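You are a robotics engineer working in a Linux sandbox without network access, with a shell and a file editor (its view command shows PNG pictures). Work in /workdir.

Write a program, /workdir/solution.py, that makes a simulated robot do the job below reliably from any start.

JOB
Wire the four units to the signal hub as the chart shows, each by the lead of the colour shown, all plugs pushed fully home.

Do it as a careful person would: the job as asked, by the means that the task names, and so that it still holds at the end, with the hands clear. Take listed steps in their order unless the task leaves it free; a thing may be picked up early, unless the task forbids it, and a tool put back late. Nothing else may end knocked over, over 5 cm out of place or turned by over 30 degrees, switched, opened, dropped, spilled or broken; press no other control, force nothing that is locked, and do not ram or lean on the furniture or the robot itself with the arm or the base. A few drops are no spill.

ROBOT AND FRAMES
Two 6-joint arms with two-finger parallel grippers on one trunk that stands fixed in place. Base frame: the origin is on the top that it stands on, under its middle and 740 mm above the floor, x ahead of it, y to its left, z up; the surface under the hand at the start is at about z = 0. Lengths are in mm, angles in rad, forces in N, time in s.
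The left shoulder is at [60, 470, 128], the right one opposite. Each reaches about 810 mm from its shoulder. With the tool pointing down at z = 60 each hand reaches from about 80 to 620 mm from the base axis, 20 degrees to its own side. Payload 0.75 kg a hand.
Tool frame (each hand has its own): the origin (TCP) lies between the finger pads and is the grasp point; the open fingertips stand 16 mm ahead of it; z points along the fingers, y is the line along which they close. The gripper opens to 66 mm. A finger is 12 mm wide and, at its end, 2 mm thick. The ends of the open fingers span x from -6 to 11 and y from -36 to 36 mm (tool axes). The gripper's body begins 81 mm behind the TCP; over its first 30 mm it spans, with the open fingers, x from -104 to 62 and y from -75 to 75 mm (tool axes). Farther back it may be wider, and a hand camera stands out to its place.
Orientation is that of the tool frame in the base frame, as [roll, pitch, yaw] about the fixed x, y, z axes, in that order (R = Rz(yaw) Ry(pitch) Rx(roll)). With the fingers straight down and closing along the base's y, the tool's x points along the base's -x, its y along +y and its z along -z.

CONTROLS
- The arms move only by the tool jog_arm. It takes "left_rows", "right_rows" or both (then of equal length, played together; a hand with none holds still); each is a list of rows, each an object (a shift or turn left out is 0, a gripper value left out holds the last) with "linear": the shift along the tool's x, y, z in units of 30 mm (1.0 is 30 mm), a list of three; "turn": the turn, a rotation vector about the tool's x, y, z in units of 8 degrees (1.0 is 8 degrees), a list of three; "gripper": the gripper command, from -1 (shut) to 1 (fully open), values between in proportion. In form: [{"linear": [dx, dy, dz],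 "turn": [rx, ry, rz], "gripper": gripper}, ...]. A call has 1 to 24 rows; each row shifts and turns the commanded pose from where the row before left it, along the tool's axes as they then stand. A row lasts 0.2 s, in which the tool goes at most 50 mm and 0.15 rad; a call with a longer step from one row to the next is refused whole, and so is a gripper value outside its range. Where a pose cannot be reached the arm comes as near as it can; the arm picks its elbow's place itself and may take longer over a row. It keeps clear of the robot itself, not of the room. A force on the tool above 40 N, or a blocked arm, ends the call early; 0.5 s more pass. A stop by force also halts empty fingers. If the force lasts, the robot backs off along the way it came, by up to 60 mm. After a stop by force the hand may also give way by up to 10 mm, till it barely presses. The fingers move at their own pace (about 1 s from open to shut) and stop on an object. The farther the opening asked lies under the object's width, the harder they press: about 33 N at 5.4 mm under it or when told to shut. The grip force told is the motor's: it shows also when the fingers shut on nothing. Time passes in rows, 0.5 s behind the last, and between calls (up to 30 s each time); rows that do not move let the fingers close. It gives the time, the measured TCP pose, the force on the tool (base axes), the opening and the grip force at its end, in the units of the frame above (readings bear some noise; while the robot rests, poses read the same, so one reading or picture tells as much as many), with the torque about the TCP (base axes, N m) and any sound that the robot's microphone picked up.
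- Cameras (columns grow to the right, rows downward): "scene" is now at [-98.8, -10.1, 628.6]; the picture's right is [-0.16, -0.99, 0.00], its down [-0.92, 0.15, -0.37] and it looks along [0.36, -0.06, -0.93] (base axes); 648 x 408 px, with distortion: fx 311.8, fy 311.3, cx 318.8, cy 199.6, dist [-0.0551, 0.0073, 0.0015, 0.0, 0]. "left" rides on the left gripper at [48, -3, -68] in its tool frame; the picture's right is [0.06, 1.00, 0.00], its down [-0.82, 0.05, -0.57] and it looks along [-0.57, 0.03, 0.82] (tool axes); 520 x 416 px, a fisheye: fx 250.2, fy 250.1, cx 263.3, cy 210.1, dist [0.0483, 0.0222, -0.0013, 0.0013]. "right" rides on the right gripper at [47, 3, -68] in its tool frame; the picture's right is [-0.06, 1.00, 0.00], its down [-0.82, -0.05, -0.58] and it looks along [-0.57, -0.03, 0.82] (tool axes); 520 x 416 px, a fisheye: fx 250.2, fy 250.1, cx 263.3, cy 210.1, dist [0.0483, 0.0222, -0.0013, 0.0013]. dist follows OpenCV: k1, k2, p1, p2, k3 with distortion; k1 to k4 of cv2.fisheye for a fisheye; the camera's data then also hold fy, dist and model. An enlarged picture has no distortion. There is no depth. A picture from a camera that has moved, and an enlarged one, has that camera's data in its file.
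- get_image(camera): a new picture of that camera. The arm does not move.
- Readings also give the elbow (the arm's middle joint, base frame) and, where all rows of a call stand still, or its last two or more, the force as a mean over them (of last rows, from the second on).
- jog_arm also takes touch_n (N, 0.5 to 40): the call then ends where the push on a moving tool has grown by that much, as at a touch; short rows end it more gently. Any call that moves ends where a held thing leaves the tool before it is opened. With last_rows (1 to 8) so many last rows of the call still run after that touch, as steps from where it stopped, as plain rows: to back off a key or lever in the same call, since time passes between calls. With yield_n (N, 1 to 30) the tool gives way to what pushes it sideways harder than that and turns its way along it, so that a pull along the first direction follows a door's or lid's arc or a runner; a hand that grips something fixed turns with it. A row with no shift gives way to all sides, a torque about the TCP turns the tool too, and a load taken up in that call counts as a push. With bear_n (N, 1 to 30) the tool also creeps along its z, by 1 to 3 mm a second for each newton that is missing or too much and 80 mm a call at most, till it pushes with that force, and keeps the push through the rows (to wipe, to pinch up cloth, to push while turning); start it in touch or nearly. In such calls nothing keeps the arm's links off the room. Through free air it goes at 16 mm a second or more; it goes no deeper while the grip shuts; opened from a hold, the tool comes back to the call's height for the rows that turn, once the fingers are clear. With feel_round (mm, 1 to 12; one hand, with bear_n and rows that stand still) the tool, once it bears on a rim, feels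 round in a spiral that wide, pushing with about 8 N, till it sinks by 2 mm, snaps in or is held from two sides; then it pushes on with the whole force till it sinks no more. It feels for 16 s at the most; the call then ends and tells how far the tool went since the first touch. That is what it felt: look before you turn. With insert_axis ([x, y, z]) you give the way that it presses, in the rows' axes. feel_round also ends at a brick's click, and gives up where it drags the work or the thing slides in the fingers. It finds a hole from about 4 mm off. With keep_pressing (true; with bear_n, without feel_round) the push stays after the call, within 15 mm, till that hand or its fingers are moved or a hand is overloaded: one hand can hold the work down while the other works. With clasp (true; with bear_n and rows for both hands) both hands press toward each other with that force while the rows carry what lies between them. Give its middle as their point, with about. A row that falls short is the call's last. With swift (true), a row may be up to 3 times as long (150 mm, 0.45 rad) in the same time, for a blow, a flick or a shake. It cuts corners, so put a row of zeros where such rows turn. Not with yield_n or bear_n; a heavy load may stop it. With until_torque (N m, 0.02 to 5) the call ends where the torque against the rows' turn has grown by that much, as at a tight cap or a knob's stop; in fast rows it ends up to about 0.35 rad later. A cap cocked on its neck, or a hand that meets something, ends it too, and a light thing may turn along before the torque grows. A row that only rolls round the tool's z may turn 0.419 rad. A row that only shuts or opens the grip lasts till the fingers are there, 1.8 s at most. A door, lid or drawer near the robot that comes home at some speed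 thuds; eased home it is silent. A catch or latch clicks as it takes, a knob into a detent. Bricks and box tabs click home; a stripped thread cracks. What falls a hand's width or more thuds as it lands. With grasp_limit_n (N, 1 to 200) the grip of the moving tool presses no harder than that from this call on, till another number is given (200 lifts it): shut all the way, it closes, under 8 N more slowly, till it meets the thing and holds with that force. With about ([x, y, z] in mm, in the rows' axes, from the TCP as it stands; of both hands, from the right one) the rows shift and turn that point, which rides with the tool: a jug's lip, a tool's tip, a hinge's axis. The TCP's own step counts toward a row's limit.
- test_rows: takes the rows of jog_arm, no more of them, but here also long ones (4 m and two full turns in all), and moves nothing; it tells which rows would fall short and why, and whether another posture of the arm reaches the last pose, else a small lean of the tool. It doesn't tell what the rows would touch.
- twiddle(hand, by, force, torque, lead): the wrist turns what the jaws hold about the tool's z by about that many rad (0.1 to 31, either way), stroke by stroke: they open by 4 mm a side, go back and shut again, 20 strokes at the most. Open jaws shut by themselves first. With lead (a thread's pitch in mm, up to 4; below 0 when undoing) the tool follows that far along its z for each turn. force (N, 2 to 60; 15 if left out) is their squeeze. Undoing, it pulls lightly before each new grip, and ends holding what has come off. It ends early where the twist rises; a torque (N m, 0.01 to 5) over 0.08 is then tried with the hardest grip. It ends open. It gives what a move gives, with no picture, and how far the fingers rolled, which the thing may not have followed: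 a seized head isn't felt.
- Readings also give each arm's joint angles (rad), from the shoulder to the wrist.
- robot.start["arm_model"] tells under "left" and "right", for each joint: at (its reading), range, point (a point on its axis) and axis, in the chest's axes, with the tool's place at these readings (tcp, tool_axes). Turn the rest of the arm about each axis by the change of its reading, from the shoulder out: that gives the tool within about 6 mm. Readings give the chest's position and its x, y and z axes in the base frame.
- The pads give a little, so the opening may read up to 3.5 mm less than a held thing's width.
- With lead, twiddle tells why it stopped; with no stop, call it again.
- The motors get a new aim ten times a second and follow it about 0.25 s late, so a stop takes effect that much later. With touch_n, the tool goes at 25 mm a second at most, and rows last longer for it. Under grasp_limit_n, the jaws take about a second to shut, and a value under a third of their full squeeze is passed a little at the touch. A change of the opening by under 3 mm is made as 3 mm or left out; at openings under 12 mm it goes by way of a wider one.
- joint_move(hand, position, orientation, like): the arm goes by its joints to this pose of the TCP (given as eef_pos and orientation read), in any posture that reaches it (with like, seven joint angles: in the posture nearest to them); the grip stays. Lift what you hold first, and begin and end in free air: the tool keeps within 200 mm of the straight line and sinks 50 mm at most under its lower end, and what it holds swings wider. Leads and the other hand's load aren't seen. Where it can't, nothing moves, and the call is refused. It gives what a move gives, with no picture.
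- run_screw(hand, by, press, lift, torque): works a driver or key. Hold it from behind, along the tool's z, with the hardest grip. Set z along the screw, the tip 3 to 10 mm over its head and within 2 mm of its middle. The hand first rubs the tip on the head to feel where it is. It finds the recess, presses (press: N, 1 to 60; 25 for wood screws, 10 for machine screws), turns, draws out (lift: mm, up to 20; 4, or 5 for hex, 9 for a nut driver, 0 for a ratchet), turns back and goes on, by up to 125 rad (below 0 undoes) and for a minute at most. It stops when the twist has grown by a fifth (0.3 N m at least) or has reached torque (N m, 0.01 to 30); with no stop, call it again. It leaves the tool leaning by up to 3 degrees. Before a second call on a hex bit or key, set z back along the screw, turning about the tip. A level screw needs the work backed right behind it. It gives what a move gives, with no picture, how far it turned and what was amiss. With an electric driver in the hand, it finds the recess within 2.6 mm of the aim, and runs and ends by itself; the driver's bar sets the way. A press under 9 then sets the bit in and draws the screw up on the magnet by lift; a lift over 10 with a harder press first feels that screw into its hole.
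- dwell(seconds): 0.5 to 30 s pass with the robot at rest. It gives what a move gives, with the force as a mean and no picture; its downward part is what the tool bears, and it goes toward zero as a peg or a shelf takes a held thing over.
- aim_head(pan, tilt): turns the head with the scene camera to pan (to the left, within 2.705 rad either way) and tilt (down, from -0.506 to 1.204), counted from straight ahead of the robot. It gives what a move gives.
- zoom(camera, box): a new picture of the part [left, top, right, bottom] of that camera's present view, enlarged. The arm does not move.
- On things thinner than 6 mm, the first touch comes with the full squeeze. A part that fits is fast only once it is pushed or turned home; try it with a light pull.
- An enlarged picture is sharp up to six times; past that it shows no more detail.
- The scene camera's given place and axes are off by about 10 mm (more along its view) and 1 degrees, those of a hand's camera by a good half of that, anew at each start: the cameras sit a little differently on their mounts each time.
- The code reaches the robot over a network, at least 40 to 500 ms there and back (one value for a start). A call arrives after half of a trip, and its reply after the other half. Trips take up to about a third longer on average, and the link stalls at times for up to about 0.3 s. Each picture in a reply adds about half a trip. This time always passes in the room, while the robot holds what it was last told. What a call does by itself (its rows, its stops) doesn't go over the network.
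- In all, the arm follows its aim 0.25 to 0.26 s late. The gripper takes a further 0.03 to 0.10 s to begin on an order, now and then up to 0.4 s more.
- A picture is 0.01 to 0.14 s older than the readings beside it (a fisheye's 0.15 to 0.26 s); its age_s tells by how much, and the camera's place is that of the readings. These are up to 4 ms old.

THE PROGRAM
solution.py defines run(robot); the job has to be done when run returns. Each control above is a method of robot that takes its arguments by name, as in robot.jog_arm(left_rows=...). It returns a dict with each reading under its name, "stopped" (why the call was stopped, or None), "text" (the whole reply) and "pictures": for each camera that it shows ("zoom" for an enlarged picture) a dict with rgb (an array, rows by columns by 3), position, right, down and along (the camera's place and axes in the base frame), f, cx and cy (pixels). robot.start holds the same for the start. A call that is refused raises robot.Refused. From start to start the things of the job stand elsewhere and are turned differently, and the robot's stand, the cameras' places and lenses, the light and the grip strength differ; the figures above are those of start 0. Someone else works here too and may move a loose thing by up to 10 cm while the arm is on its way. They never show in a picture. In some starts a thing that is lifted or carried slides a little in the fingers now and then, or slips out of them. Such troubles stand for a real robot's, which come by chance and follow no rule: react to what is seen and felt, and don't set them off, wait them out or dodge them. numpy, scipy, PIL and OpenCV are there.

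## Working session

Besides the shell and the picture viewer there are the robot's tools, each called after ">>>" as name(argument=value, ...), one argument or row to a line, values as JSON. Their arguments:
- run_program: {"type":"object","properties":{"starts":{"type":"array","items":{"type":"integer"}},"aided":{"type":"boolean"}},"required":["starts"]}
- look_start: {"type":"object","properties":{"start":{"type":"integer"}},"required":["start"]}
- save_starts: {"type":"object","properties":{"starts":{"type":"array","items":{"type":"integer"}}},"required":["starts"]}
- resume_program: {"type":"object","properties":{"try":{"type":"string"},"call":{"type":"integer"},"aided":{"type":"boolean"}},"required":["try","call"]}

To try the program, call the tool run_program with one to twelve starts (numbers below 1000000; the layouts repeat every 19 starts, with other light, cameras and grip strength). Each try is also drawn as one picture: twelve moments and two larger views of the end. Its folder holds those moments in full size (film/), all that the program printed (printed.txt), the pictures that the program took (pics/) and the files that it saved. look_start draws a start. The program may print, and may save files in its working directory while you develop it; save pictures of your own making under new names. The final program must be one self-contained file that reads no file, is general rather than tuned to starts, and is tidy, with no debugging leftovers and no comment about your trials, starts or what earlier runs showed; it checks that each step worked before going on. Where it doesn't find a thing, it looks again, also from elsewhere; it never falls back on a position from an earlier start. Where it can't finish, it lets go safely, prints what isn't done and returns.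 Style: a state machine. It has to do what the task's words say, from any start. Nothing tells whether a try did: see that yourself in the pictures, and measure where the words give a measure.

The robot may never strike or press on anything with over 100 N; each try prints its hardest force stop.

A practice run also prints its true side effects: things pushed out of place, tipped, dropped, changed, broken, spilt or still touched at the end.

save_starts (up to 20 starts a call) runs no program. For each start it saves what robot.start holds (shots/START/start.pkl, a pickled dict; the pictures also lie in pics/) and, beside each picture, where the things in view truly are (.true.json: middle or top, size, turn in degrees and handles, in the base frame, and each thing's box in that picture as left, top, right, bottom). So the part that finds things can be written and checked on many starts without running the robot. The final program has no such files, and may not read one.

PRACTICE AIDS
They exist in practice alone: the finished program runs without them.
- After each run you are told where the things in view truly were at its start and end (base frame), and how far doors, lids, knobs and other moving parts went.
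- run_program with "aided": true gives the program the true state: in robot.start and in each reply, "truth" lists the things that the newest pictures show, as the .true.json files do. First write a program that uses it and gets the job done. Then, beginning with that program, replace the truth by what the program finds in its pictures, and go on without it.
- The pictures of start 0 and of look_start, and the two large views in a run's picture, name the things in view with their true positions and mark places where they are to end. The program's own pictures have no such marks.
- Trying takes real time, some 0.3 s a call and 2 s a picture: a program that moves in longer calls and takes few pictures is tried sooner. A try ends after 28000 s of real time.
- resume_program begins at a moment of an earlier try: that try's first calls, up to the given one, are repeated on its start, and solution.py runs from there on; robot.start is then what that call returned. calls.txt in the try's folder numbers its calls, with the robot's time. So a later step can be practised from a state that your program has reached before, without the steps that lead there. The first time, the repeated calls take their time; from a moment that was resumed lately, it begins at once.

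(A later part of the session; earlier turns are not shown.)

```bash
        if task is None:
            for arm in self.arms:
                self.clear(arm)
            return self.survey if self.planner is None else self.choose
        task.setbacks += 1
        if task.setbacks == 1:
            self.misses.append(task)
        if task.held is None or task.arm.width < 1.5 or task.socket in self.entered or task.setbacks > 2:
            return self.withdraw
        return self.put_away if task.setbacks == 1 and task.spot is None else self.set_down

    def finish(self):
        """Leave both hands empty and clear, and tell how the job stands."""
        if self.task is not None and self.task.held is not None and self.task.socket not in self.entered:
            with contextlib.suppress(Setback, self.robot.Refused):
                self.set_down()
        for arm in self.arms:
            with contextlib.suppress(Setback, self.robot.Refused):
                self.clear(arm)
        missing = [f"the {colour} lead's {'hub' if socket < 4 else 'unit'} end" for socket, colour in self.wanted.items()
                   if socket not in self.home]
        print("All plugs are home." if self.home and not missing else f"Not done: {', '.join(missing) or 'any plug'}.")


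def run(robot):
    job = Job(robot)
    state, setbacks = job.survey, 0
    state = resume(job) or state  # dev
    while state is not None and setbacks < MOST_SETBACKS:
        try:
            log("STATE", state.__name__)  # dev
            state = state()
        except (Setback, robot.Refused) as setback:
            print(f"Setback: {setback}.")
            log("SETBACK", setback)  # dev
            state, setbacks = job.recover, setbacks + 1
    job.finish()
EOF
python3 - <<'EOF'
p='src/a_head.py'; s=open(p).read()
s=s.replace("import copy\n","import contextlib\nimport copy\n"); open(p,'w').write(s)
p='src/d_plug.py'; s=open(p).read()
s=s.replace("in the plane of its face, with its seen radius, or None.","in the plane of its face, or None.")
s=s.replace("return (centre, radius) if close.sum()","return centre if close.sum()")
a=s.index("    def on_map("); b=s.index("    def share(")
s=s[:a]+s[b:]
s=s.replace('''            taken = [*known, *(other.centre for other in plugs)]
            if score > 0.85 and all(np.linalg.norm(plug.centre - place) > 12 for place in taken):''','''            twice = any(np.linalg.norm(plug.centre - other.centre) < 12 for other in plugs)
            if score > 0.85 and not twice and not any(self.shows_at(place, plug.centre) for place in known):''')
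s=s.replace('''    def share(''','''    def shows_at(self, point, place):
        """Whether a point above the map's height appears at a place in one of the views."""
        return any(np.linalg.norm(view.on_plane(view.project(point), self.corner)[0] - place) < 12 for view in self.views)

    def share(''',1)
s=s.replace("        self.corner = np.array([-40.0","        self.views = views\n        self.corner = np.array([-40.0")
open(p,'w').write(s)
p='src/g_plan.py'; s=open(p).read()
s=s.replace('''    def crowding(''','''    def cable_ahead(self, plug):
        """Whether a cable lies over the front of a plug, or close to it."""
        things = self.table.coloured.copy()
        handle = self.table.pixels(plug.surface(-18.0, 19.0, HANDLE_RADIUS + 2)).round().astype(np.int32)
        cv2.fillConvexPoly(things, cv2.convexHull(handle), 0.0)
        things = np.maximum(things, self.table.coloured - self.table.masks[plug.colour])
        yaw = np.array([yaw_of(plug.axis)])
        return self.table.share(things, [plug.centre], yaw, np.arange(4, 56), np.arange(-5, 6)).item() > 0.03

    def crowding(''',1)
open(p,'w').write(s)
p='src/h_job.py'; s=open(p).read()
s=s.replace("MOST_SETBACKS = 30\n","MOST_SETBACKS = 30\nAIM_BELOW = 1.0  # a held pin is seen that much lower than it is\n")
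open(p,'w').write(s)
s=open('devhead.py').read()
s+='''
RESUME = None
def checkpoint(job):
    _kept.append(('state', _calls[0], dict(rig=job.rig.figures, wanted=job.wanted, entered=set(job.entered), home=set(job.home), pressed=dict(job.pressed), rounds=job.rounds - 1,
        head={k: v for k, v in vars(job.head).items() if k != 'rgb'}, fix=vars(job.head_fix), arms=[dict(offsets=a.offsets, mount=vars(a.mount), aim=a.aim, lens={k: v for k, v in vars(a.lens).items() if k != 'rgb'}) for a in job.arms])))
def _make(cls, d):
    o = object.__new__(cls); o.__dict__.update(d); return o
def resume(job):
    if RESUME is None: return None
    _calls[0], d = RESUME
    job.rig = Rig(*d['rig']); job.wanted, job.entered, job.home, job.pressed, job.rounds = d['wanted'], d['entered'], d['home'], Counter(d['pressed']), d['rounds']
    job.head = _make(View, d['head']); job.head_fix = _make(Pose, d['fix'])
    for a, e in zip(job.arms, d['arms']): a.offsets, a.mount, a.aim, a.lens = e['offsets'], _make(Pose, e['mount']), e['aim'], _make(View, e['lens'])
    return job.choose
'''
open('devhead.py','w').write(s)
s=open('dev.py').read()
s=s.replace("def log(*a): pass","def log(*a): pass\ndef keep(*a): pass")
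open('dev.py','w').write(s)
s=open('show.py').read()
s=s.replace("if r: draw(im,v,ring(r[0],e[4],r[1]),(255,0,255))","if r is not None: draw(im,v,ring(r,e[4],SOCKET_RADIUS),(255,0,255))")
open('show.py','w').write(s)
EOF
grep -n "def clear\b" -A6 src/i_steps.py | head -8
cat > t12.py <<'EOF'
exec(open('dev.py').read())
last=[]
def log(*a): last.append([int(x) for x in a[2:]])
for run in sys.argv[1:]:
  for d in sorted(glob.glob('runs/'+run)):
    bad=[];cov=[];n=0;nb=[];t=time.time()
    for e in kept(d[5:]):
        if e[0] in('held','lying'):
            last.clear(); p=fit_plug(e[2],e[3],e[0]=='held'); n+=1
            if p is None: bad.append((e[1],e[0][0]))
            else:
                if pin_covered(e[2],p): cov.append(e[1])
                if e[0]=='lying' and not boot_behind(e[2],p): nb.append(e[1])
    print(d,n,'%.2fs'%((time.time()-t)/max(n,1)),'bad',bad,'covered',cov,'noboot',nb)
EOF
python3 t12.py '017*' '020_start2' '019*' | cut -c1-500
```

```text
236:    def clear(self, arm):
237-        """Let go, rise, and leave the head's view."""
238-        arm.grip(max(26.0, arm.width))
239-        if arm.pose.p[2] < 150.0:
240-            above = arm.within_reach(arm.pose.shifted(50 * UP - 8 * self.rig.inward))
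241-            place = self.rig.local(above.p)[0]
242-            shift = np.clip(place, 140.0 - self.rig.p[0], -90.0) - place
runs/017_start2 65 0.24s bad [(544, 'l'), (553, 'l'), (562, 'l'), (571, 'l'), (580, 'l'), (590, 'l'), (600, 'l'), (610, 'l'), (619, 'l'), (628, 'l'), (637, 'l'), (646, 'l')] covered [493, 497, 505] noboot []
runs/017_start4 92 0.20s bad [(790, 'l'), (795, 'l'), (804, 'l'), (808, 'l')] covered [935, 939] noboot []
runs/020_start2 34 0.20s bad [] covered [245, 250, 259, 262, 269, 275, 290, 316, 342, 351, 376, 401, 427, 454, 479, 507, 532, 560, 590, 615] noboot []
runs/019_start4 21 0.19s bad [] covered [] noboot []
```

```bash
cd /workdir && ls && wc -l src/*.py && cat devhead.py build.py
```

```text
a1.py
a2.py
a3.py
a4.py
build.py
cam.py
dev.py
devhead.py
exp_grasp.py
exp_hole.py
exp_lib.py
kin.py
lib0.py
maps.py
mont.py
out.txt
pics
plot.py
plugfit.py
raw.py
runs
shots
show.py
solution.py
src
src_bak1
start0
summ.py
t1.py
t10.py
t11.py
t12.py
t13.py
t2.py
t3.py
t4.py
t5.py
t6.py
t7.py
t8.py
t9.py
tmp
x1.py
x2.py
x3.py
x4.py
   34 src/a_head.py
  141 src/b_geom.py
  191 src/c_rig.py
  319 src/d_plug.py
  243 src/e_arm.py
  101 src/f_cal.py
  217 src/g_plan.py
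  139 src/h_job.py
  290 src/i_steps.py
 1675 total
import pickle, builtins, time, traceback
np.set_printoptions(precision=1, suppress=True, linewidth=200)
_out = open('out.txt', 'w'); _kept = []; _calls = [0]
_lines = [0]
def log(*a):
    _lines[0] += 1
    if _lines[0] > 30000: raise _Enough('log budget used up')
    builtins.print(f'[{_calls[0]}]', *[round(float(x), 2) if isinstance(x, (float, np.floating)) else x for x in a], file=_out, flush=True)
def log_reply(arm):
    r = arm.reply
    _kept.append(('jog', _calls[0], arm.hand, arm.aim.copy(), arm.q.copy(), arm.force, r[arm.hand + '_moment'], arm.width))
    extra = [l for l in r['text'].split('\n') if l.strip() and not l.startswith(('left_', 'right_', 'chest', 'head ', 'time')) and 'joints allow' not in l and 'stops so far' not in l]
    if extra or r['stopped']: log('   REPLY', r['stopped'], extra)
def keep(*a): _kept.append((a[0], _calls[0]) + tuple(dict(vars(x), _cls=type(x).__name__) if isinstance(x, (Pose, Plug)) else x for x in a[1:]))
_t0 = time.time()
class _Enough(BaseException): pass
class _Counted:
    def __init__(s, robot): s._r = robot; s.start = robot.start; s.Refused = robot.Refused
    def __getattr__(s, n):
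        f = getattr(s._r, n)
        def g(**k):
            _calls[0] += 1
            if _calls[0] > 2200 or time.time() - _t0 > 1500: raise _Enough('call budget used up')
            return f(**k)
        return g

RESUME = None
def checkpoint(job):
    _kept.append(('state', _calls[0], dict(rig=job.rig.figures, wanted=job.wanted, entered=set(job.entered), home=set(job.home), pressed=dict(job.pressed), rounds=job.rounds - 1,
        head={k: v for k, v in vars(job.head).items() if k != 'rgb'}, fix=vars(job.head_fix), arms=[dict(offsets=a.offsets, mount=vars(a.mount), aim=a.aim, lens={k: v for k, v in vars(a.lens).items() if k != 'rgb'}) for a in job.arms])))
def _make(cls, d):
    o = object.__new__(cls); o.__dict__.update(d); return o
def resume(job):
    if RESUME is None: return None
    _calls[0], d = RESUME
    job.rig = Rig(*d['rig']); job.wanted, job.entered, job.home, job.pressed, job.rounds = d['wanted'], d['entered'], d['home'], Counter(d['pressed']), d['rounds']
    job.head = _make(View, d['head']); job.head_fix = _make(Pose, d['fix'])
    for a, e in zip(job.arms, d['arms']): a.offsets, a.mount, a.aim, a.lens = e['offsets'], _make(Pose, e['mount']), e['aim'], _make(View, e['lens'])
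    return job.choose
import sys,glob,re
# python3 build.py final | dev [experiment.py]
src=''.join(open(f).read() for f in sorted(glob.glob('src/[a-w]_*.py')))
if sys.argv[1]=='final':
    src=''.join(l for l in src.splitlines(True) if not l.rstrip().endswith('# dev'))
else:
    src+='\n'+open('devhead.py').read()
    for f in sys.argv[2:]: src+='\n'+open(f).read()
    src+='''
_run = run
def run(robot):
    try: _run(_Counted(robot))
    except (Exception, _Enough): _lines[0] = 0; log(traceback.format_exc()); print(traceback.format_exc()[-400:])
    finally: pickle.dump(_kept, open('log.pkl', 'wb'))
'''
compile(src,'solution.py','exec'); open('solution.py','w').write(src); print(len(src.splitlines()),'lines')
```

```bash
cd /workdir && cat src/a_head.py src/b_geom.py src/c_rig.py
```

```text
"""Wire four units to the signal hub as the chart shows.

Lengths are in mm and angles in rad unless a name says otherwise; places are in the base frame.
"""
import contextlib
import copy
import itertools
from collections import Counter
from dataclasses import dataclass

import cv2
import numpy as np
from scipy.optimize import least_squares, linear_sum_assignment
from scipy.spatial.transform import Rotation

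# A plug: pin, coloured handle, black boot. Its place is the middle of the handle.
HANDLE_RADIUS = 7.5
HANDLE_LENGTH = 32.0
PIN_RADIUS = 3.2
PIN_LENGTH = 30.0
BOOT_RADIUS = 4.3
BOOT_LENGTH = 12.0
CABLE_RADIUS = 2.3
TIP_AHEAD = HANDLE_LENGTH / 2 + PIN_LENGTH
HUES = {"red": 4.0, "yellow": 48.0, "green": 124.0, "blue": 214.0}

# The boxes of the rig, each with its sockets in the face that looks at the robot.
SOCKET_HEIGHT = 34.0
SOCKET_RADIUS = 3.75
HUB_PITCH = 46.0

UP = np.array([0.0, 0.0, 1.0])
SIDE = {"left": 1.0, "right": -1.0}


# ---------------------------------------------------------------- geometry

def unit(v):
    return np.asarray(v, float) / np.linalg.norm(v)


def turn(axis, angle):
    """Rotation matrix about a unit axis."""
    x, y, z = axis
    k = np.array([[0.0, -z, y], [z, 0.0, -x], [-y, x, 0.0]])
    return np.eye(3) + np.sin(angle) * k + (1.0 - np.cos(angle)) * k @ k


def rotvec(matrix):
    return Rotation.from_matrix(matrix).as_rotvec()


def from_rotvec(vector):
    return Rotation.from_rotvec(vector).as_matrix()


def direction(yaw, pitch=0.0):
    return np.array([np.cos(yaw) * np.cos(pitch), np.sin(yaw) * np.cos(pitch), np.sin(pitch)])


def yaw_of(v):
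    return float(np.arctan2(v[1], v[0]))


def wrap(angle):
    return (angle + np.pi) % (2 * np.pi) - np.pi


def frame(first, second):
    """Axes (columns) whose x lies along the first vector and whose y lies towards the second."""
    third = unit(np.cross(first, second))
    return np.c_[unit(first), np.cross(third, unit(first)), third]


class Pose:
    """A place with axes."""

    def __init__(self, p=(0.0, 0.0, 0.0), R=np.eye(3)):
        self.p, self.R = np.array(p, float), R

    def point(self, local):
        return self.p + np.asarray(local) @ self.R.T

    def local(self, point):
        return (point - self.p) @ self.R

    def shifted(self, shift):
        return Pose(self.p + shift, self.R)

    def times(self, other):
        return Pose(self.point(other.p), self.R @ other.R)

    def inverse(self):
        return Pose(-self.p @ self.R, self.R.T)


def nudge(six):
    """The small move given by a shift and a rotation vector."""
    return Pose(six[:3], from_rotvec(six[3:]))


def hand_pose(place, yaw=0.0, tilt=0.0, roll=0.0):
    """Fingers down, with the camera behind them as seen along the yaw; tilt swings the fingers forward."""
    return Pose(place, Rotation.from_euler("ZXY", [yaw, roll, np.pi - tilt]).as_matrix())


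class View(Pose):
    """A picture with its lens and its place."""

    def __init__(self, picture):
        axes = np.c_[picture["right"], picture["down"], picture["along"]]
        super().__init__(picture["position"], Rotation.from_matrix(axes).as_matrix())
        self.rgb = picture["rgb"]
        self.size = np.array(self.rgb.shape[1::-1])
        self.focal = np.array([picture["f"], picture.get("fy", picture["f"])])
        self.centre = np.array([picture["cx"], picture["cy"]])
        self.fisheye = picture.get("model") == "fisheye"
        self.dist = np.array(picture.get("dist", np.zeros(5)), float)

    def placed(self, pose):
        """The same picture, taken as seen from another place."""
        view = copy.copy(self)
        view.p, view.R = pose.p, pose.R
        return view

    def project(self, points):
        local = self.local(np.reshape(points, (-1, 3)))
        k = self.dist
        if self.fisheye:
            r = np.hypot(local[:, 0], local[:, 1]) + 1e-9
            t = np.arctan2(r, local[:, 2])
            flat = local[:, :2] * (t * np.polyval([*k[::-1], 1.0], t * t) / r)[:, None]
        else:
            flat = local[:, :2] / np.maximum(local[:, 2:], 1e-3)
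            if k.any():
                x, y = flat.T
                r2 = x * x + y * y
                radial = 1 + r2 * (k[0] + r2 * (k[1] + r2 * k[4]))
                flat = np.c_[x * radial + 2 * k[2] * x * y + k[3] * (r2 + 2 * x * x),
                             y * radial + 2 * k[3] * x * y + k[2] * (r2 + 2 * y * y)]
        return flat * self.focal + self.centre

    def rays(self, pixels):
        pixels = np.asarray(pixels, float).reshape(-1, 1, 2)
        lens = np.array([[self.focal[0], 0, self.centre[0]], [0, self.focal[1], self.centre[1]], [0, 0, 1]])
        undistort = cv2.fisheye.undistortPoints if self.fisheye else cv2.undistortPoints
        rays = np.c_[undistort(pixels, lens, self.dist).reshape(-1, 2), np.ones(len(pixels))]
        return rays / np.linalg.norm(rays, axis=1)[:, None] @ self.R.T

    def on_plane(self, pixels, point, normal=UP):
        rays = self.rays(pixels)
        return self.p + rays * ((np.asarray(point) - self.p) @ normal / (rays @ normal))[:, None]

    def scale(self, point):
        """Pixels to the millimetre at a point."""
        return self.focal[0] / max(self.local(point)[2], 1.0)

    def shows(self, pixels, margin=0.0):
        return np.all((pixels >= margin) & (pixels <= self.size - 1 - margin), axis=-1)

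    def box(self, points):
        """The part of the picture that holds the points, for an enlargement."""
        pixels = self.project(points)
        low = np.clip(np.floor(pixels.min(0)), 0, self.size - 24)
        high = np.clip(np.ceil(pixels.max(0)), low + 24, self.size)
        return [int(v) for v in (*low, *high)]

    def flatten(self, origin, right, down, shape):
        """The picture of a plane: pixel (row, column) shows origin + column * right + row * down."""
        rows, columns = np.mgrid[:shape[0], :shape[1]]
        points = origin + columns[..., None] * right + rows[..., None] * down
        pixels = self.project(points).reshape(*shape, 2).astype(np.float32)
        image = cv2.remap(self.rgb, pixels, None, cv2.INTER_LINEAR, borderMode=cv2.BORDER_REPLICATE)
        return image, self.shows(pixels)


# ---------------------------------------------------------------- seeing the rig and the chart

def disc(radius):
    size = 2 * max(int(round(radius)), 1) + 1
    return cv2.getStructuringElement(cv2.MORPH_ELLIPSE, (size, size))


def smooth(rgb, sigma=0.8):
    return cv2.GaussianBlur(rgb.astype(np.float32), (0, 0), sigma)


def darkness(rgb, reach):
    """How much darker than its surroundings each pixel is (0 to 1), for marks up to `reach` pixels wide."""
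    value = smooth(rgb, 0.7).max(2)
    size = int(reach) | 1
    ground = cv2.morphologyEx(cv2.GaussianBlur(value, (0, 0), 1.0), cv2.MORPH_CLOSE, np.ones((size, size)))
    return np.clip(1.0 - value / np.maximum(ground, 1.0), 0.0, 1.0)


def colour_mask(rgb, colour):
    hsv = cv2.cvtColor(smooth(rgb), cv2.COLOR_RGB2HSV)
    off = np.abs((hsv[..., 0] - HUES[colour] + 180) % 360 - 180)
    return (off < (22 if colour in ("red", "yellow") else 38)) & (hsv[..., 1] > 0.5) & (hsv[..., 1] * hsv[..., 2] > 16)


def balanced(rgb):
    """The picture without its colour cast: its pale parts are made grey."""
    colours = smooth(rgb)
    few = colours[::4, ::4].reshape(-1, 3)
    pale = few[(np.ptp(few, axis=1) < 0.4 * few.max(1)) & (few.min(1) > 0.5 * np.percentile(few.min(1), 95))]
    white = np.median(pale, axis=0) if len(pale) else np.ones(3, np.float32)
    return colours * (white.mean() / white)


def tint(colours, colour):
    """How much of one lead's colour each pixel has."""
    red, green, blue = np.moveaxis(colours, -1, 0)
    if colour == "yellow":
        return np.minimum(np.minimum(red, green) - blue, 3 * np.minimum(1.2 * red - green, green - 0.5 * red))
    own, others = {"red": (red, (1.5 * green - 0.5 * blue, blue)), "green": (green, (red, blue)),
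                   "blue": (blue, (red, 0.5 * (red + green)))}[colour]
    return own - np.maximum(*others)


def vividness(colours, wanted=tuple(HUES)):
    """How purely each pixel has one of some leads' colours (0 to 1)."""
    return np.max([tint(colours, colour) for colour in wanted], axis=0) / (colours.max(-1) + 10.0)


def dark_spots(rgb, smallest, largest):
    """Solid dark ovals on a pale ground, as (pixel, long diameter, short diameter)."""
    dark = darkness(rgb, 1.6 * largest + 3)
    colours = smooth(rgb)
    count, labels, stats, _ = cv2.connectedComponentsWithStats((dark > 0.42).astype(np.uint8))
    spots = []
    for i in range(1, count):
        x, y, w, h, area = stats[i]
        if area < 6 or max(w, h) > 1.3 * largest or min(x, y) < 3:
            continue
        if x + w > rgb.shape[1] - 3 or y + h > rgb.shape[0] - 3:
            continue
        window = np.s_[y - 3:y + h + 3, x - 3:x + w + 3]
        blob = (labels[window] == i).astype(np.uint8)
        moments = cv2.moments(blob, True)
        spread = np.array([[moments["mu20"], moments["mu11"]], [moments["mu11"], moments["mu02"]]]) / area
        short, long = 4 * np.sqrt(np.linalg.eigvalsh(spread) + 1 / 12)
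        fill = area / (np.pi * short * long / 4)
        rim = colours[window][(cv2.dilate(blob, disc(3)) > 0) & (cv2.dilate(blob, disc(1)) == 0)]
        tint = np.percentile(np.ptp(rim, axis=1) / (rim.max(1) + 1), 90)
        if smallest <= long <= largest and short > 0.3 * long and fill > 0.93 and tint < 0.42:
            near = cv2.dilate(blob, disc(1)) * np.clip(dark[window] - 0.15, 0, None)
            weighted = cv2.moments(near.astype(np.float32))
            pixel = np.array([weighted["m10"], weighted["m01"]]) / weighted["m00"] + [x - 3, y - 3]
            spots.append((pixel, long, short))
    return spots


def socket_candidates(view):
    """Places of the socket-like spots in a picture taken from above."""
    level = [0.0, 0.0, SOCKET_HEIGHT]
    size = 2 * SOCKET_RADIUS * view.scale(view.on_plane(view.size / 2, level)[0])
    found = []
    for pixel, long, _ in dark_spots(view.rgb, 0.6 * size, 1.7 * size):
        place = view.on_plane(pixel, level)[0]
        if 0.75 < long / view.scale(place) / (2 * SOCKET_RADIUS) < 1.4:
            found.append(place)
    return found


def pick_sockets(candidates):
    """The hub's four sockets and the four units' in line with them, each from left to right, or None."""
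    spots = []
    for place in candidates:
        if all(np.linalg.norm(place - other) > 4 for other in spots):
            spots.append(place)
    spots = np.array(sorted(spots, key=lambda s: -s[1])).reshape(-1, 3)
    for first, last in itertools.combinations(spots, 2):
        if abs(np.linalg.norm(last - first) / (3 * HUB_PITCH) - 1) > 0.08:
            continue
        gaps = np.linalg.norm(spots[None] - np.linspace(first, last, 4)[:, None], axis=2)
        if gaps.min(1).max() > 2.5:
            continue
        along = unit(last - first)
        offset = spots - (first + last) / 2
        aside = np.abs(offset @ np.cross(along, UP))
        in_line = (np.abs(offset @ along) > 2.5 * HUB_PITCH) & (aside < 25)
        if in_line.sum() >= 4:
            nearest = np.argsort(np.where(in_line, aside, np.inf))[:4]
            return spots[gaps.argmin(1)], spots[np.sort(nearest)]
    return None


def lettering(dark):
    """The ink of one line of print, cut to its bounds and brought to a standard size."""
    columns = np.flatnonzero((dark > 0.4).any(0))
    rows = np.flatnonzero((dark > 0.4).any(1))
    if len(columns) < 4 or len(rows) < 4:
        return None
    cut = dark[rows[0]:rows[-1] + 1, columns[0]:columns[-1] + 1]
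    ink = cv2.GaussianBlur(cv2.resize(cut, (96, 24), interpolation=cv2.INTER_AREA), (0, 0), 1.0)
    return unit((ink - ink.mean()).ravel())


def socket_label(view, place, inward, half_width):
    """The print over a socket."""
    right = np.cross(inward, UP)
    step = 0.25
    shape = (int(21 / step), int(2 * half_width / step))
    image, _ = view.flatten(place - right * half_width + UP * 27, right * step, -UP * step, shape)
    dark = darkness(image, 6 / step)
    count, labels, stats, _ = cv2.connectedComponentsWithStats((dark > 0.4).astype(np.uint8))
    letters = [i for i in range(1, count) if stats[i, 3] * step > 4 and stats[i, 0] > 0 and stats[i, 1] > 0
               and stats[i, 0] + stats[i, 2] < shape[1]]
    return lettering(dark * cv2.dilate(np.isin(labels, letters).astype(np.uint8), disc(2)))


def chart_lines(rgb, allowed=None):
    """For each colour the two ends (left, right) of the chart's line, in pixels, or None."""
    lines = {}
    for colour in HUES:
        mask = colour_mask(rgb, colour)
        if allowed is not None:
            mask &= allowed
        count, labels, stats, _ = cv2.connectedComponentsWithStats(mask.astype(np.uint8))
        bars = [i for i in range(1, count) if stats[i, 2] > max(3 * stats[i, 3], 25)]
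        if not bars:
            return None
        rows, columns = np.nonzero(labels == max(bars, key=lambda i: stats[i, 2]))
        ends = np.array([columns.min(), columns.max()], float)
        lines[colour] = np.c_[ends, np.polyval(np.polyfit(columns, rows, 1), ends)]
    return lines


def chart_words(rgb):
    """For each colour the unit's name left of its line and the socket's letter right of it, or None."""
    lines = chart_lines(rgb)
    if lines is None:
        return None
    order = sorted(lines, key=lambda colour: lines[colour][:, 1].sum())
    length, pitch, room = 300, 110, 260
    square = [[x, pitch * (row + 1)] for row in range(len(order)) for x in (room, room + length)]
    warp, _ = cv2.findHomography(np.vstack([lines[colour] for colour in order]), np.array(square, float))
    if warp is None:
        return None
    sheet = cv2.warpPerspective(rgb, warp, (length + 2 * room, pitch * 5), borderMode=cv2.BORDER_REPLICATE)
    dark = darkness(sheet, 25)
    _, labels, stats, middles = cv2.connectedComponentsWithStats((dark > 0.4).astype(np.uint8))
    glyph = (stats[:, 3] > 0.2 * pitch) & (stats[:, 3] < 0.6 * pitch) & (stats[:, 4] > 0.25 * stats[:, 2] * stats[:, 3])
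    words = {}
    for row, colour in enumerate(order):
        level = glyph & (np.abs(middles[:, 1] - pitch * (row + 0.85)) < 0.3 * pitch)
        name = np.flatnonzero(level & (middles[:, 0] < room - 10) & (middles[:, 0] > 0.12 * room))
        port = np.flatnonzero(level & (middles[:, 0] > room + length + 10) & (middles[:, 0] < length + 1.88 * room))
        if len(name) == 0 or len(port) < 2:
            return None
        letter = [port[np.argmax(middles[port, 0])]]
        words[colour] = [lettering(dark * cv2.dilate(np.isin(labels, part).astype(np.uint8), disc(2)))
                         for part in (name, letter)]
    return words


def match_print(wanted, offered):
    """For each wanted print the index of the offered one that reads the same, or None if that is in doubt."""
    if any(ink is None for ink in (*wanted, *offered)):
        return None
    likeness = np.array(wanted) @ np.array(offered).T
    rows, columns = linear_sum_assignment(-likeness)
    sure = likeness[rows, columns].min() > 0.45 and np.array_equal(likeness.argmax(1), columns)
    return list(columns) if sure else None
```

```bash
cd /workdir && cat src/d_plug.py
```

```text
# ---------------------------------------------------------------- seeing plugs and sockets

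@dataclass
class Plug:
    colour: str
    centre: np.ndarray
    axis: np.ndarray

    @property
    def tip(self):
        return self.centre + TIP_AHEAD * self.axis

    def carried(self, pose):
        return Plug(self.colour, pose.point(self.centre), pose.R @ self.axis)

    def surface(self, back=-HANDLE_LENGTH / 2, front=HANDLE_LENGTH / 2, radius=HANDLE_RADIUS):
        """Points on the two rims of a cylinder round the plug's axis."""
        return np.vstack([ring(self.centre + along * self.axis, self.axis, radius) for along in (back, front)])


def ring(centre, axis, radius, count=48):
    angles = np.linspace(0, 2 * np.pi, count, endpoint=False)
    return centre + radius * np.c_[np.cos(angles), np.sin(angles)] @ frame(axis, [0.3, 0.1, 1.0])[:, 1:].T


class Outline:
    """The convex outline of some points in a picture."""

    def __init__(self, view, points):
        pixels = view.project(points)
        self.corners = pixels[cv2.convexHull(pixels.astype(np.float32), returnPoints=False)[:, 0]]
        self.sides = np.roll(self.corners, -1, axis=0) - self.corners
        self.lengths = np.linalg.norm(self.sides, axis=1)
        self.normals = self.sides[:, ::-1] * [1, -1] / self.lengths[:, None]

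    def distance(self, pixels):
        """How far outside each pixel lies."""
        return (pixels @ self.normals.T - np.sum(self.normals * self.corners, axis=1)).max(1)

    def samples(self, count):
        """Evenly spread points with their outward normals."""
        ends = np.cumsum(self.lengths)
        way = np.linspace(0, ends[-1], count, endpoint=False)
        side = np.searchsorted(ends, way, side="right")
        share = 1 - (ends[side] - way) / self.lengths[side]
        return self.corners[side] + share[:, None] * self.sides[side], self.normals[side]


def sample(image, pixels):
    pixels = np.asarray(pixels, np.float32)
    values = cv2.remap(image, pixels.reshape(len(pixels), -1, 2), None, cv2.INTER_LINEAR,
                       borderMode=cv2.BORDER_REPLICATE)
    return values.reshape(pixels.shape[:-1] + image.shape[2:])


def falling_edges(image, points, normals, reach):
    """Along each normal the place, within reach, where the image falls most."""
    gap = 3
    steps = np.arange(-int(reach) - gap, int(reach) + gap + 1)
    profiles = sample(image, points[:, None] + normals[:, None] * steps[:, None])
    fall = (profiles[:, :-2 * gap] - profiles[:, 2 * gap:]) * (1.0 - 0.4 * np.abs(steps[gap:-gap]) / reach)
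    first = fall.argmax(1)
    window = np.take_along_axis(profiles, first[:, None] + np.arange(2 * gap + 1), axis=1)
    share = np.clip((window - window[:, -1:]) / np.maximum(window[:, :1] - window[:, -1:], 1e-3), 0, 1)
    return points + normals * (steps[first] + share.sum(1) - 0.5)[:, None]


def fit_plug(view, guess, held=False):
    """The plug near the guess, from the outline of its handle, or None. If held, dark edges may be fingers."""
    colours = balanced(view.rgb)
    own = np.maximum(tint(colours, guess.colour), 0.0)
    others = [colour for colour in HUES if colour != guess.colour]
    darkest = (0.3 if held else 0.08) * np.percentile(colours.min(2), 90)
    axes = frame(guess.axis, [0.3, 0.1, 1.0])

    def plug_at(x):
        return Plug(guess.colour, guess.centre + x[:3], unit(axes @ [1.0, *x[3:]]))

    def edges_near(plug, reach):
        points, normals = Outline(view, plug.surface()).samples(160)
        edges = falling_edges(own, points, normals, max(reach * view.scale(plug.centre), 3.0))
        inner, outer = sample(colours, edges - 4 * normals), sample(colours, edges + 4 * normals)
        inside = tint(inner, guess.colour)
        boot = Outline(view, plug.surface(-HANDLE_LENGTH / 2 - BOOT_LENGTH, -HANDLE_LENGTH / 2, BOOT_RADIUS))
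        good = (view.shows(edges, 5) & (inside > 6.0 + 0.15 * inner.max(1)) & (tint(outer, guess.colour) < 0.6 * inside)
                & (outer.min(1) > darkest) & (vividness(outer, others) < 0.25) & (boot.distance(points) > 0))
        return edges[good], normals[good]

    def offsets(x, edges):
        return Outline(view, plug_at(x).surface()).distance(edges) / view.scale(guess.centre)

    def refine(reaches):
        """How many edge points bear a fit out, and the fit."""
        x = np.zeros(5)
        for reach in reaches:
            edges, normals = edges_near(plug_at(x), reach)
            if len(edges) < 25:
                return 0, None
            x = least_squares(lambda x: np.r_[offsets(x, edges) / (0.06 * reach), x[:3] / 8.0, x[3:] / 0.3], x,
                              loss="cauchy" if reach < 6 else "soft_l1", x_scale=[1, 1, 1, 0.05, 0.05]).x
        plug = plug_at(x)
        close = np.abs(offsets(x, edges)) < 0.2
        along = unit(np.diff(view.project([plug.centre, plug.tip]), axis=0)[0])
        ahead, aside = np.array([along, along[::-1] * [1, -1]]) @ normals[close].T
        bounded = min((aside > 0.7).sum(), (aside < -0.7).sum()) >= 6 and (np.abs(ahead) > 0.5).sum() >= 8
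        log("fit", plug.colour, len(edges), close.sum(), (aside > 0.7).sum(), (aside < -0.7).sum(), (ahead > 0.5).sum(), (ahead < -0.5).sum())  # dev
        return (close.sum(), plug) if bounded and close.sum() >= max(36, 0.7 * len(edges)) else (0, None)

    return max((refine(reaches) for reaches in ((2.5, 1.5, 0.8), (5.0, 2.0, 0.8), (10.0, 5.0, 2.0, 0.8))),
               key=lambda fit: fit[0])[1]


def pin_covered(view, plug):
    """Whether a cable lies across the pin."""
    across = unit(np.cross(plug.axis, plug.centre - view.p))
    points = [[plug.centre + along * plug.axis + aside * across for aside in (-2.0, 0.0, 2.0)]
              for along in np.arange(HANDLE_LENGTH / 2, TIP_AHEAD + 1.0, 0.7)]
    pixels = view.project(points).reshape(-1, 3, 2)
    open_to_view = Outline(view, plug.surface(radius=HANDLE_RADIUS + 0.5)).distance(pixels[:, 1]) > 2.0
    vivid = vividness(sample(balanced(view.rgb), pixels)).mean(1) > 0.3
    return (vivid & open_to_view).sum() >= 3


def boot_behind(view, plug):
    """Whether the black boot shows at the end of the handle that is taken for its back."""
    value = smooth(view.rgb).max(2)
    along = np.linspace(HANDLE_LENGTH / 2 + 6, HANDLE_LENGTH / 2 + BOOT_LENGTH - 2, 5)[:, None] * plug.axis
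    back, front = (np.median(sample(value, view.project(plug.centre + way * along))) for way in (-1, 1))
    return back < front or vividness(sample(balanced(view.rgb), view.project(plug.centre - along))).max() > 0.3


def fit_socket(view, guess, inward, plug=None):
    """The middle of the socket near the guess, in the plane of its face, or None."""
    value = -smooth(view.rgb, 0.6).mean(2)
    axes = frame(inward, UP)
    scale = view.scale(guess)
    hidden = [] if plug is None else [Outline(view, plug.surface(0.0, TIP_AHEAD, PIN_RADIUS + 0.6)),
                                      Outline(view, plug.surface())]
    centre, radius = guess, SOCKET_RADIUS
    for reach in (3.0, 1.5, 0.6):
        points, normals = Outline(view, ring(centre, inward, radius)).samples(72)
        edges = falling_edges(value, points, normals, max(reach * scale, 3.0))
        inner, outer = edges - 3 * normals, edges + 3 * normals
        good = view.shows(outer, 1) & (sample(value, inner) > 0.55 * sample(value, outer))
        for outline in hidden:
            good &= outline.distance(inner) > 0
        if good.sum() < 20:
            return None
        flat = (view.on_plane(edges[good], guess, inward) - guess) @ axes[:, 1:]

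        def misfit(x):
            return np.r_[(np.linalg.norm(flat - x[:2], axis=1) - x[2]) / (0.08 * reach), (x[2] - SOCKET_RADIUS) / 0.05]

        fit = least_squares(misfit, [*((centre - guess) @ axes[:, 1:]), radius], loss="cauchy")
        centre, radius = guess + axes[:, 1:] @ fit.x[:2], fit.x[2]
    close = np.abs(fit.fun[:-1]) * 0.08 * reach < 0.2
    log("socket", good.sum(), close.sum(), radius)  # dev
    return centre if close.sum() >= 20 and abs(radius - SOCKET_RADIUS) < 0.4 else None


def fingertip_rays(views, width):
    """The rays to the inner corners of both fingertips, from views in the tool's frame with differing grounds."""
    view = views[0]
    value = np.max([smooth(v.rgb, 0.7).max(2) / np.percentile(v.rgb.max(2), 80) for v in views], axis=0)
    black = (value < 0.5).astype(np.uint8)
    _, labels = cv2.connectedComponents(cv2.morphologyEx(black, cv2.MORPH_OPEN, disc(3)))
    corners = []
    for side in (-1, 1):
        inside = view.project([[3.0, side * (width / 2 + 5.0), z] for z in np.linspace(-25, 10, 8)])
        votes = np.bincount(labels[tuple(np.clip(inside, 0, view.size - 1).astype(int).T[::-1])], minlength=2)[1:]
        finger = black & cv2.dilate((labels == votes.argmax() + 1).astype(np.uint8), disc(3))
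        rows, columns = np.nonzero(finger)
        if not votes.any() or len(rows) == 0:
            return None
        best = np.argmin(0.7 * side * columns + rows)
        corners.append([columns[best] - 0.5 * side, rows[best] - 0.5])
    return view.rays(corners)


def fingertips(width):
    return np.array([[6.0, -width / 2, 16.0], [6.0, width / 2, 16.0]])


class TableMap:
    """What lies at one height in front of the rig, from above: row and column are x and y in mm from a corner."""

    SHAPE = (560, 1040)

    def __init__(self, views, rig, height):
        self.views = views
        self.corner = np.array([-40.0, -520.0, height])
        self.rgb = np.zeros((*self.SHAPE, 3), np.uint8)
        self.seen = np.zeros(self.SHAPE, bool)
        for view in views:
            image, shown = view.flatten(self.corner, np.array([0.0, 1.0, 0.0]), np.array([1.0, 0.0, 0.0]), self.SHAPE)
            self.rgb[shown] = image[shown]
            self.seen |= shown
        rows, columns = np.mgrid[:self.SHAPE[0], :self.SHAPE[1]]
        self.seen &= rig.local(np.dstack([rows, columns, 0 * rows]) + self.corner)[..., 0] < 30
        colours = smooth(self.rgb, 0.6)
        value, chroma = colours.max(2), np.ptp(colours, axis=2)
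        self.dark = np.clip(2.0 - value / (0.3 * np.median(value[self.seen])), 0, 1)
        self.masks = {}
        for colour in HUES:
            mask = colour_mask(self.rgb, colour) & self.seen
            self.masks[colour] = (mask & (chroma > 0.45 * cv2.dilate(chroma * mask, disc(3)))).astype(np.float32)
        self.coloured = np.max(list(self.masks.values()), axis=0)

    def pixels(self, points):
        return (np.asarray(points) - self.corner)[..., 1::-1]

    def shows_at(self, point, place):
        """Whether a point above the map's height appears at a place in one of the views."""
        return any(np.linalg.norm(view.on_plane(view.project(point), self.corner)[0] - place) < 12 for view in self.views)

    def share(self, image, centres, yaws, along, across):
        """The mean of an image over a patch that lies at each of the centres, turned by each of the yaws."""
        u, v = (grid.ravel() for grid in np.meshgrid(along, across))
        cos, sin = np.cos(yaws)[:, None], np.sin(yaws)[:, None]
        patch = np.dstack([u * sin + v * cos, u * cos - v * sin])
        return sample(image, self.pixels(centres)[:, None, None] + patch).mean(2)

    def plugs(self, colour, known):
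        """What looks like a plug of that colour away from the known places, the likeliest first."""
        mask = self.masks[colour]
        hidden = self.coloured - mask
        thick = cv2.GaussianBlur(mask, (0, 0), 4.0)
        found = []
        while thick.max() > 0.52 and len(found) < 8:
            row, column = np.unravel_index(thick.argmax(), thick.shape)
            centre, yaw = self.corner + [row, column, 0], 0.0
            for shift, swing, count in ((12.0, np.pi, 36), (2.0, 0.2, 11)):
                steps = np.linspace(-shift, shift, 9)
                centres = centre + np.array([[x, y, 0.0] for x in steps for y in steps])
                yaws = yaw + np.linspace(-swing, swing, count)
                handle = self.share(mask + 0.6 * hidden, centres, yaws, range(-15, 16, 3), np.linspace(-6.5, 6.5, 6))
                beside = self.share(mask, centres, yaws, np.linspace(-15, 15, 7), [-11, -9.5, 9.5, 11])
                ends = self.share(mask, centres, yaws, [-22, -20, 20, 22], [-5, 0, 5])
                boot = self.share(np.maximum(self.dark, 0.3 * hidden), centres, yaws, [-26, -24, -22], [-2, 0, 2])
                score = handle - 0.5 * beside - 0.4 * ends + 0.4 * boot
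                i, j = np.unravel_index(score.argmax(), score.shape)
                centre, yaw = centres[i], yaws[j]
            cv2.circle(thick, (int(column), int(row)), 10, 0.0, -1)
            ends = self.pixels([centre + way * 12 * direction(yaw) for way in (-1, 1)]).astype(int)
            cv2.line(thick, tuple(ends[0]), tuple(ends[1]), 0.0, 18)
            found.append((score[i, j], Plug(colour, centre, direction(yaw))))
        found.sort(key=lambda entry: -entry[0])
        log("plugs", colour, [(round(float(s), 2), p.centre[:2].round().tolist(), round(np.degrees(yaw_of(p.axis)))) for s, p in found])  # dev
        plugs = []
        for score, plug in found:
            twice = any(np.linalg.norm(plug.centre - other.centre) < 12 for other in plugs)
            if score > 0.85 and not twice and not any(self.shows_at(place, plug.centre) for place in known):
                plugs.append(plug)
        return plugs

    def depth_in(self, socket, inward, colour):
        """How deep the pin of a plug of that colour is in a socket, or None if no such plug shows there."""
        depths = np.arange(4.0, PIN_LENGTH + 4.0)
        centres, yaws = socket + (depths[:, None] - TIP_AHEAD) * inward, np.array([yaw_of(inward)])
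        maybe = 0.5 * self.masks[colour] + 0.5 * self.coloured
        handle = self.share(maybe, centres, yaws, np.linspace(-16, 16, 17), [-5, -2, 2, 5])[:, 0]
        ends = self.share(self.masks[colour], centres, yaws, [-23, -21, 21, 23], [-5, -2, 2, 5])[:, 0]
        score = handle - 0.3 * ends
        return float(depths[score > score.max() - 0.02].mean()) if handle.max() > 0.55 else None

    def clutter(self, plugs, ignored=None):
        """Where cables and these plugs lie, without one plug and the start of its cable."""
        things = self.coloured.copy()
        for plug in plugs:
            ends = self.pixels([plug.centre - 28 * plug.axis, plug.tip]).round().astype(int)
            cv2.line(things, tuple(ends[0]), tuple(ends[1]), 1.0, 8)
        if ignored is not None:
            body = self.pixels(ignored.surface(-30.0, TIP_AHEAD + 2, HANDLE_RADIUS + 2.5)).round().astype(np.int32)
            cv2.fillConvexPoly(things, cv2.convexHull(body), 0.0)
        return things

    def lies_over(self, upper, lower):
        """Whether one lead lies across another: it then breaks the other's line more than the other breaks its own."""
        def breaks(a, b):
            return (cv2.morphologyEx(self.masks[b], cv2.MORPH_CLOSE, disc(7)) * self.masks[a]).sum()

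        return breaks(upper, lower) > breaks(lower, upper) + 12

    def way_along(self, colour, start, radius):
        """For each pixel of a lead how far along the cable it is from a circle round a place; else -1."""
        bridged = cv2.dilate(self.masks[colour], disc(7)) * np.maximum(self.coloured, self.dark)
        line = (cv2.dilate(np.maximum(self.masks[colour], bridged), disc(2)) > 0).astype(np.uint8)
        front = cv2.circle(np.zeros_like(line), tuple(self.pixels(start).round().astype(int)), radius, 1, -1) & line
        way = np.full(self.SHAPE, -1.0)
        for step in range(0, 600, 3):
            way[front > 0] = step
            front = cv2.dilate(front, disc(3)) & line & (way < 0)
        return np.where(self.masks[colour] > 0, way, -1.0)

    def far_end(self, colour, start):
        """The end of the visible cable that begins nearest to a place, or None."""
        places = np.argwhere(cv2.erode(self.masks[colour], disc(1)) > 0) @ np.eye(2, 3) + self.corner
        if len(places) == 0:
            return None
        way = self.way_along(colour, places[np.linalg.norm(places - start, axis=1).argmin()], 6)
        return self.corner + [*np.unravel_index(way.argmax(), way.shape), 0]

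    def cable_holds(self, colour, end):
        """Places to take a cable near its end: how far from the end, the place, and the direction to the end."""
        way = self.way_along(colour, end, 36)
        pixels = np.argwhere(way >= 0)
        ways = way[tuple(pixels.T)]
        holds = []
        for pixel in pixels[(ways >= 9) & (ways <= 130) & (ways % 9 == 0)]:
            near = np.linalg.norm(pixels - pixel, axis=1) < 10
            middle = pixels[near].mean(0)
            spread, axes = np.linalg.eigh(np.cov(pixels[near].T, bias=True))
            place = np.array([*(middle + self.corner[:2]), CABLE_RADIUS])
            if spread[1] > 6 * spread[0] > 0 and all(np.linalg.norm(place - hold[1]) > 7 for hold in holds):
                rising = (pixels[near] - middle) @ axes[:, 1] @ ways[near] > 0
                holds.append((way[tuple(pixel)], place, np.r_[-axes[:, 1] if rising else axes[:, 1], 0.0]))
        return holds
```

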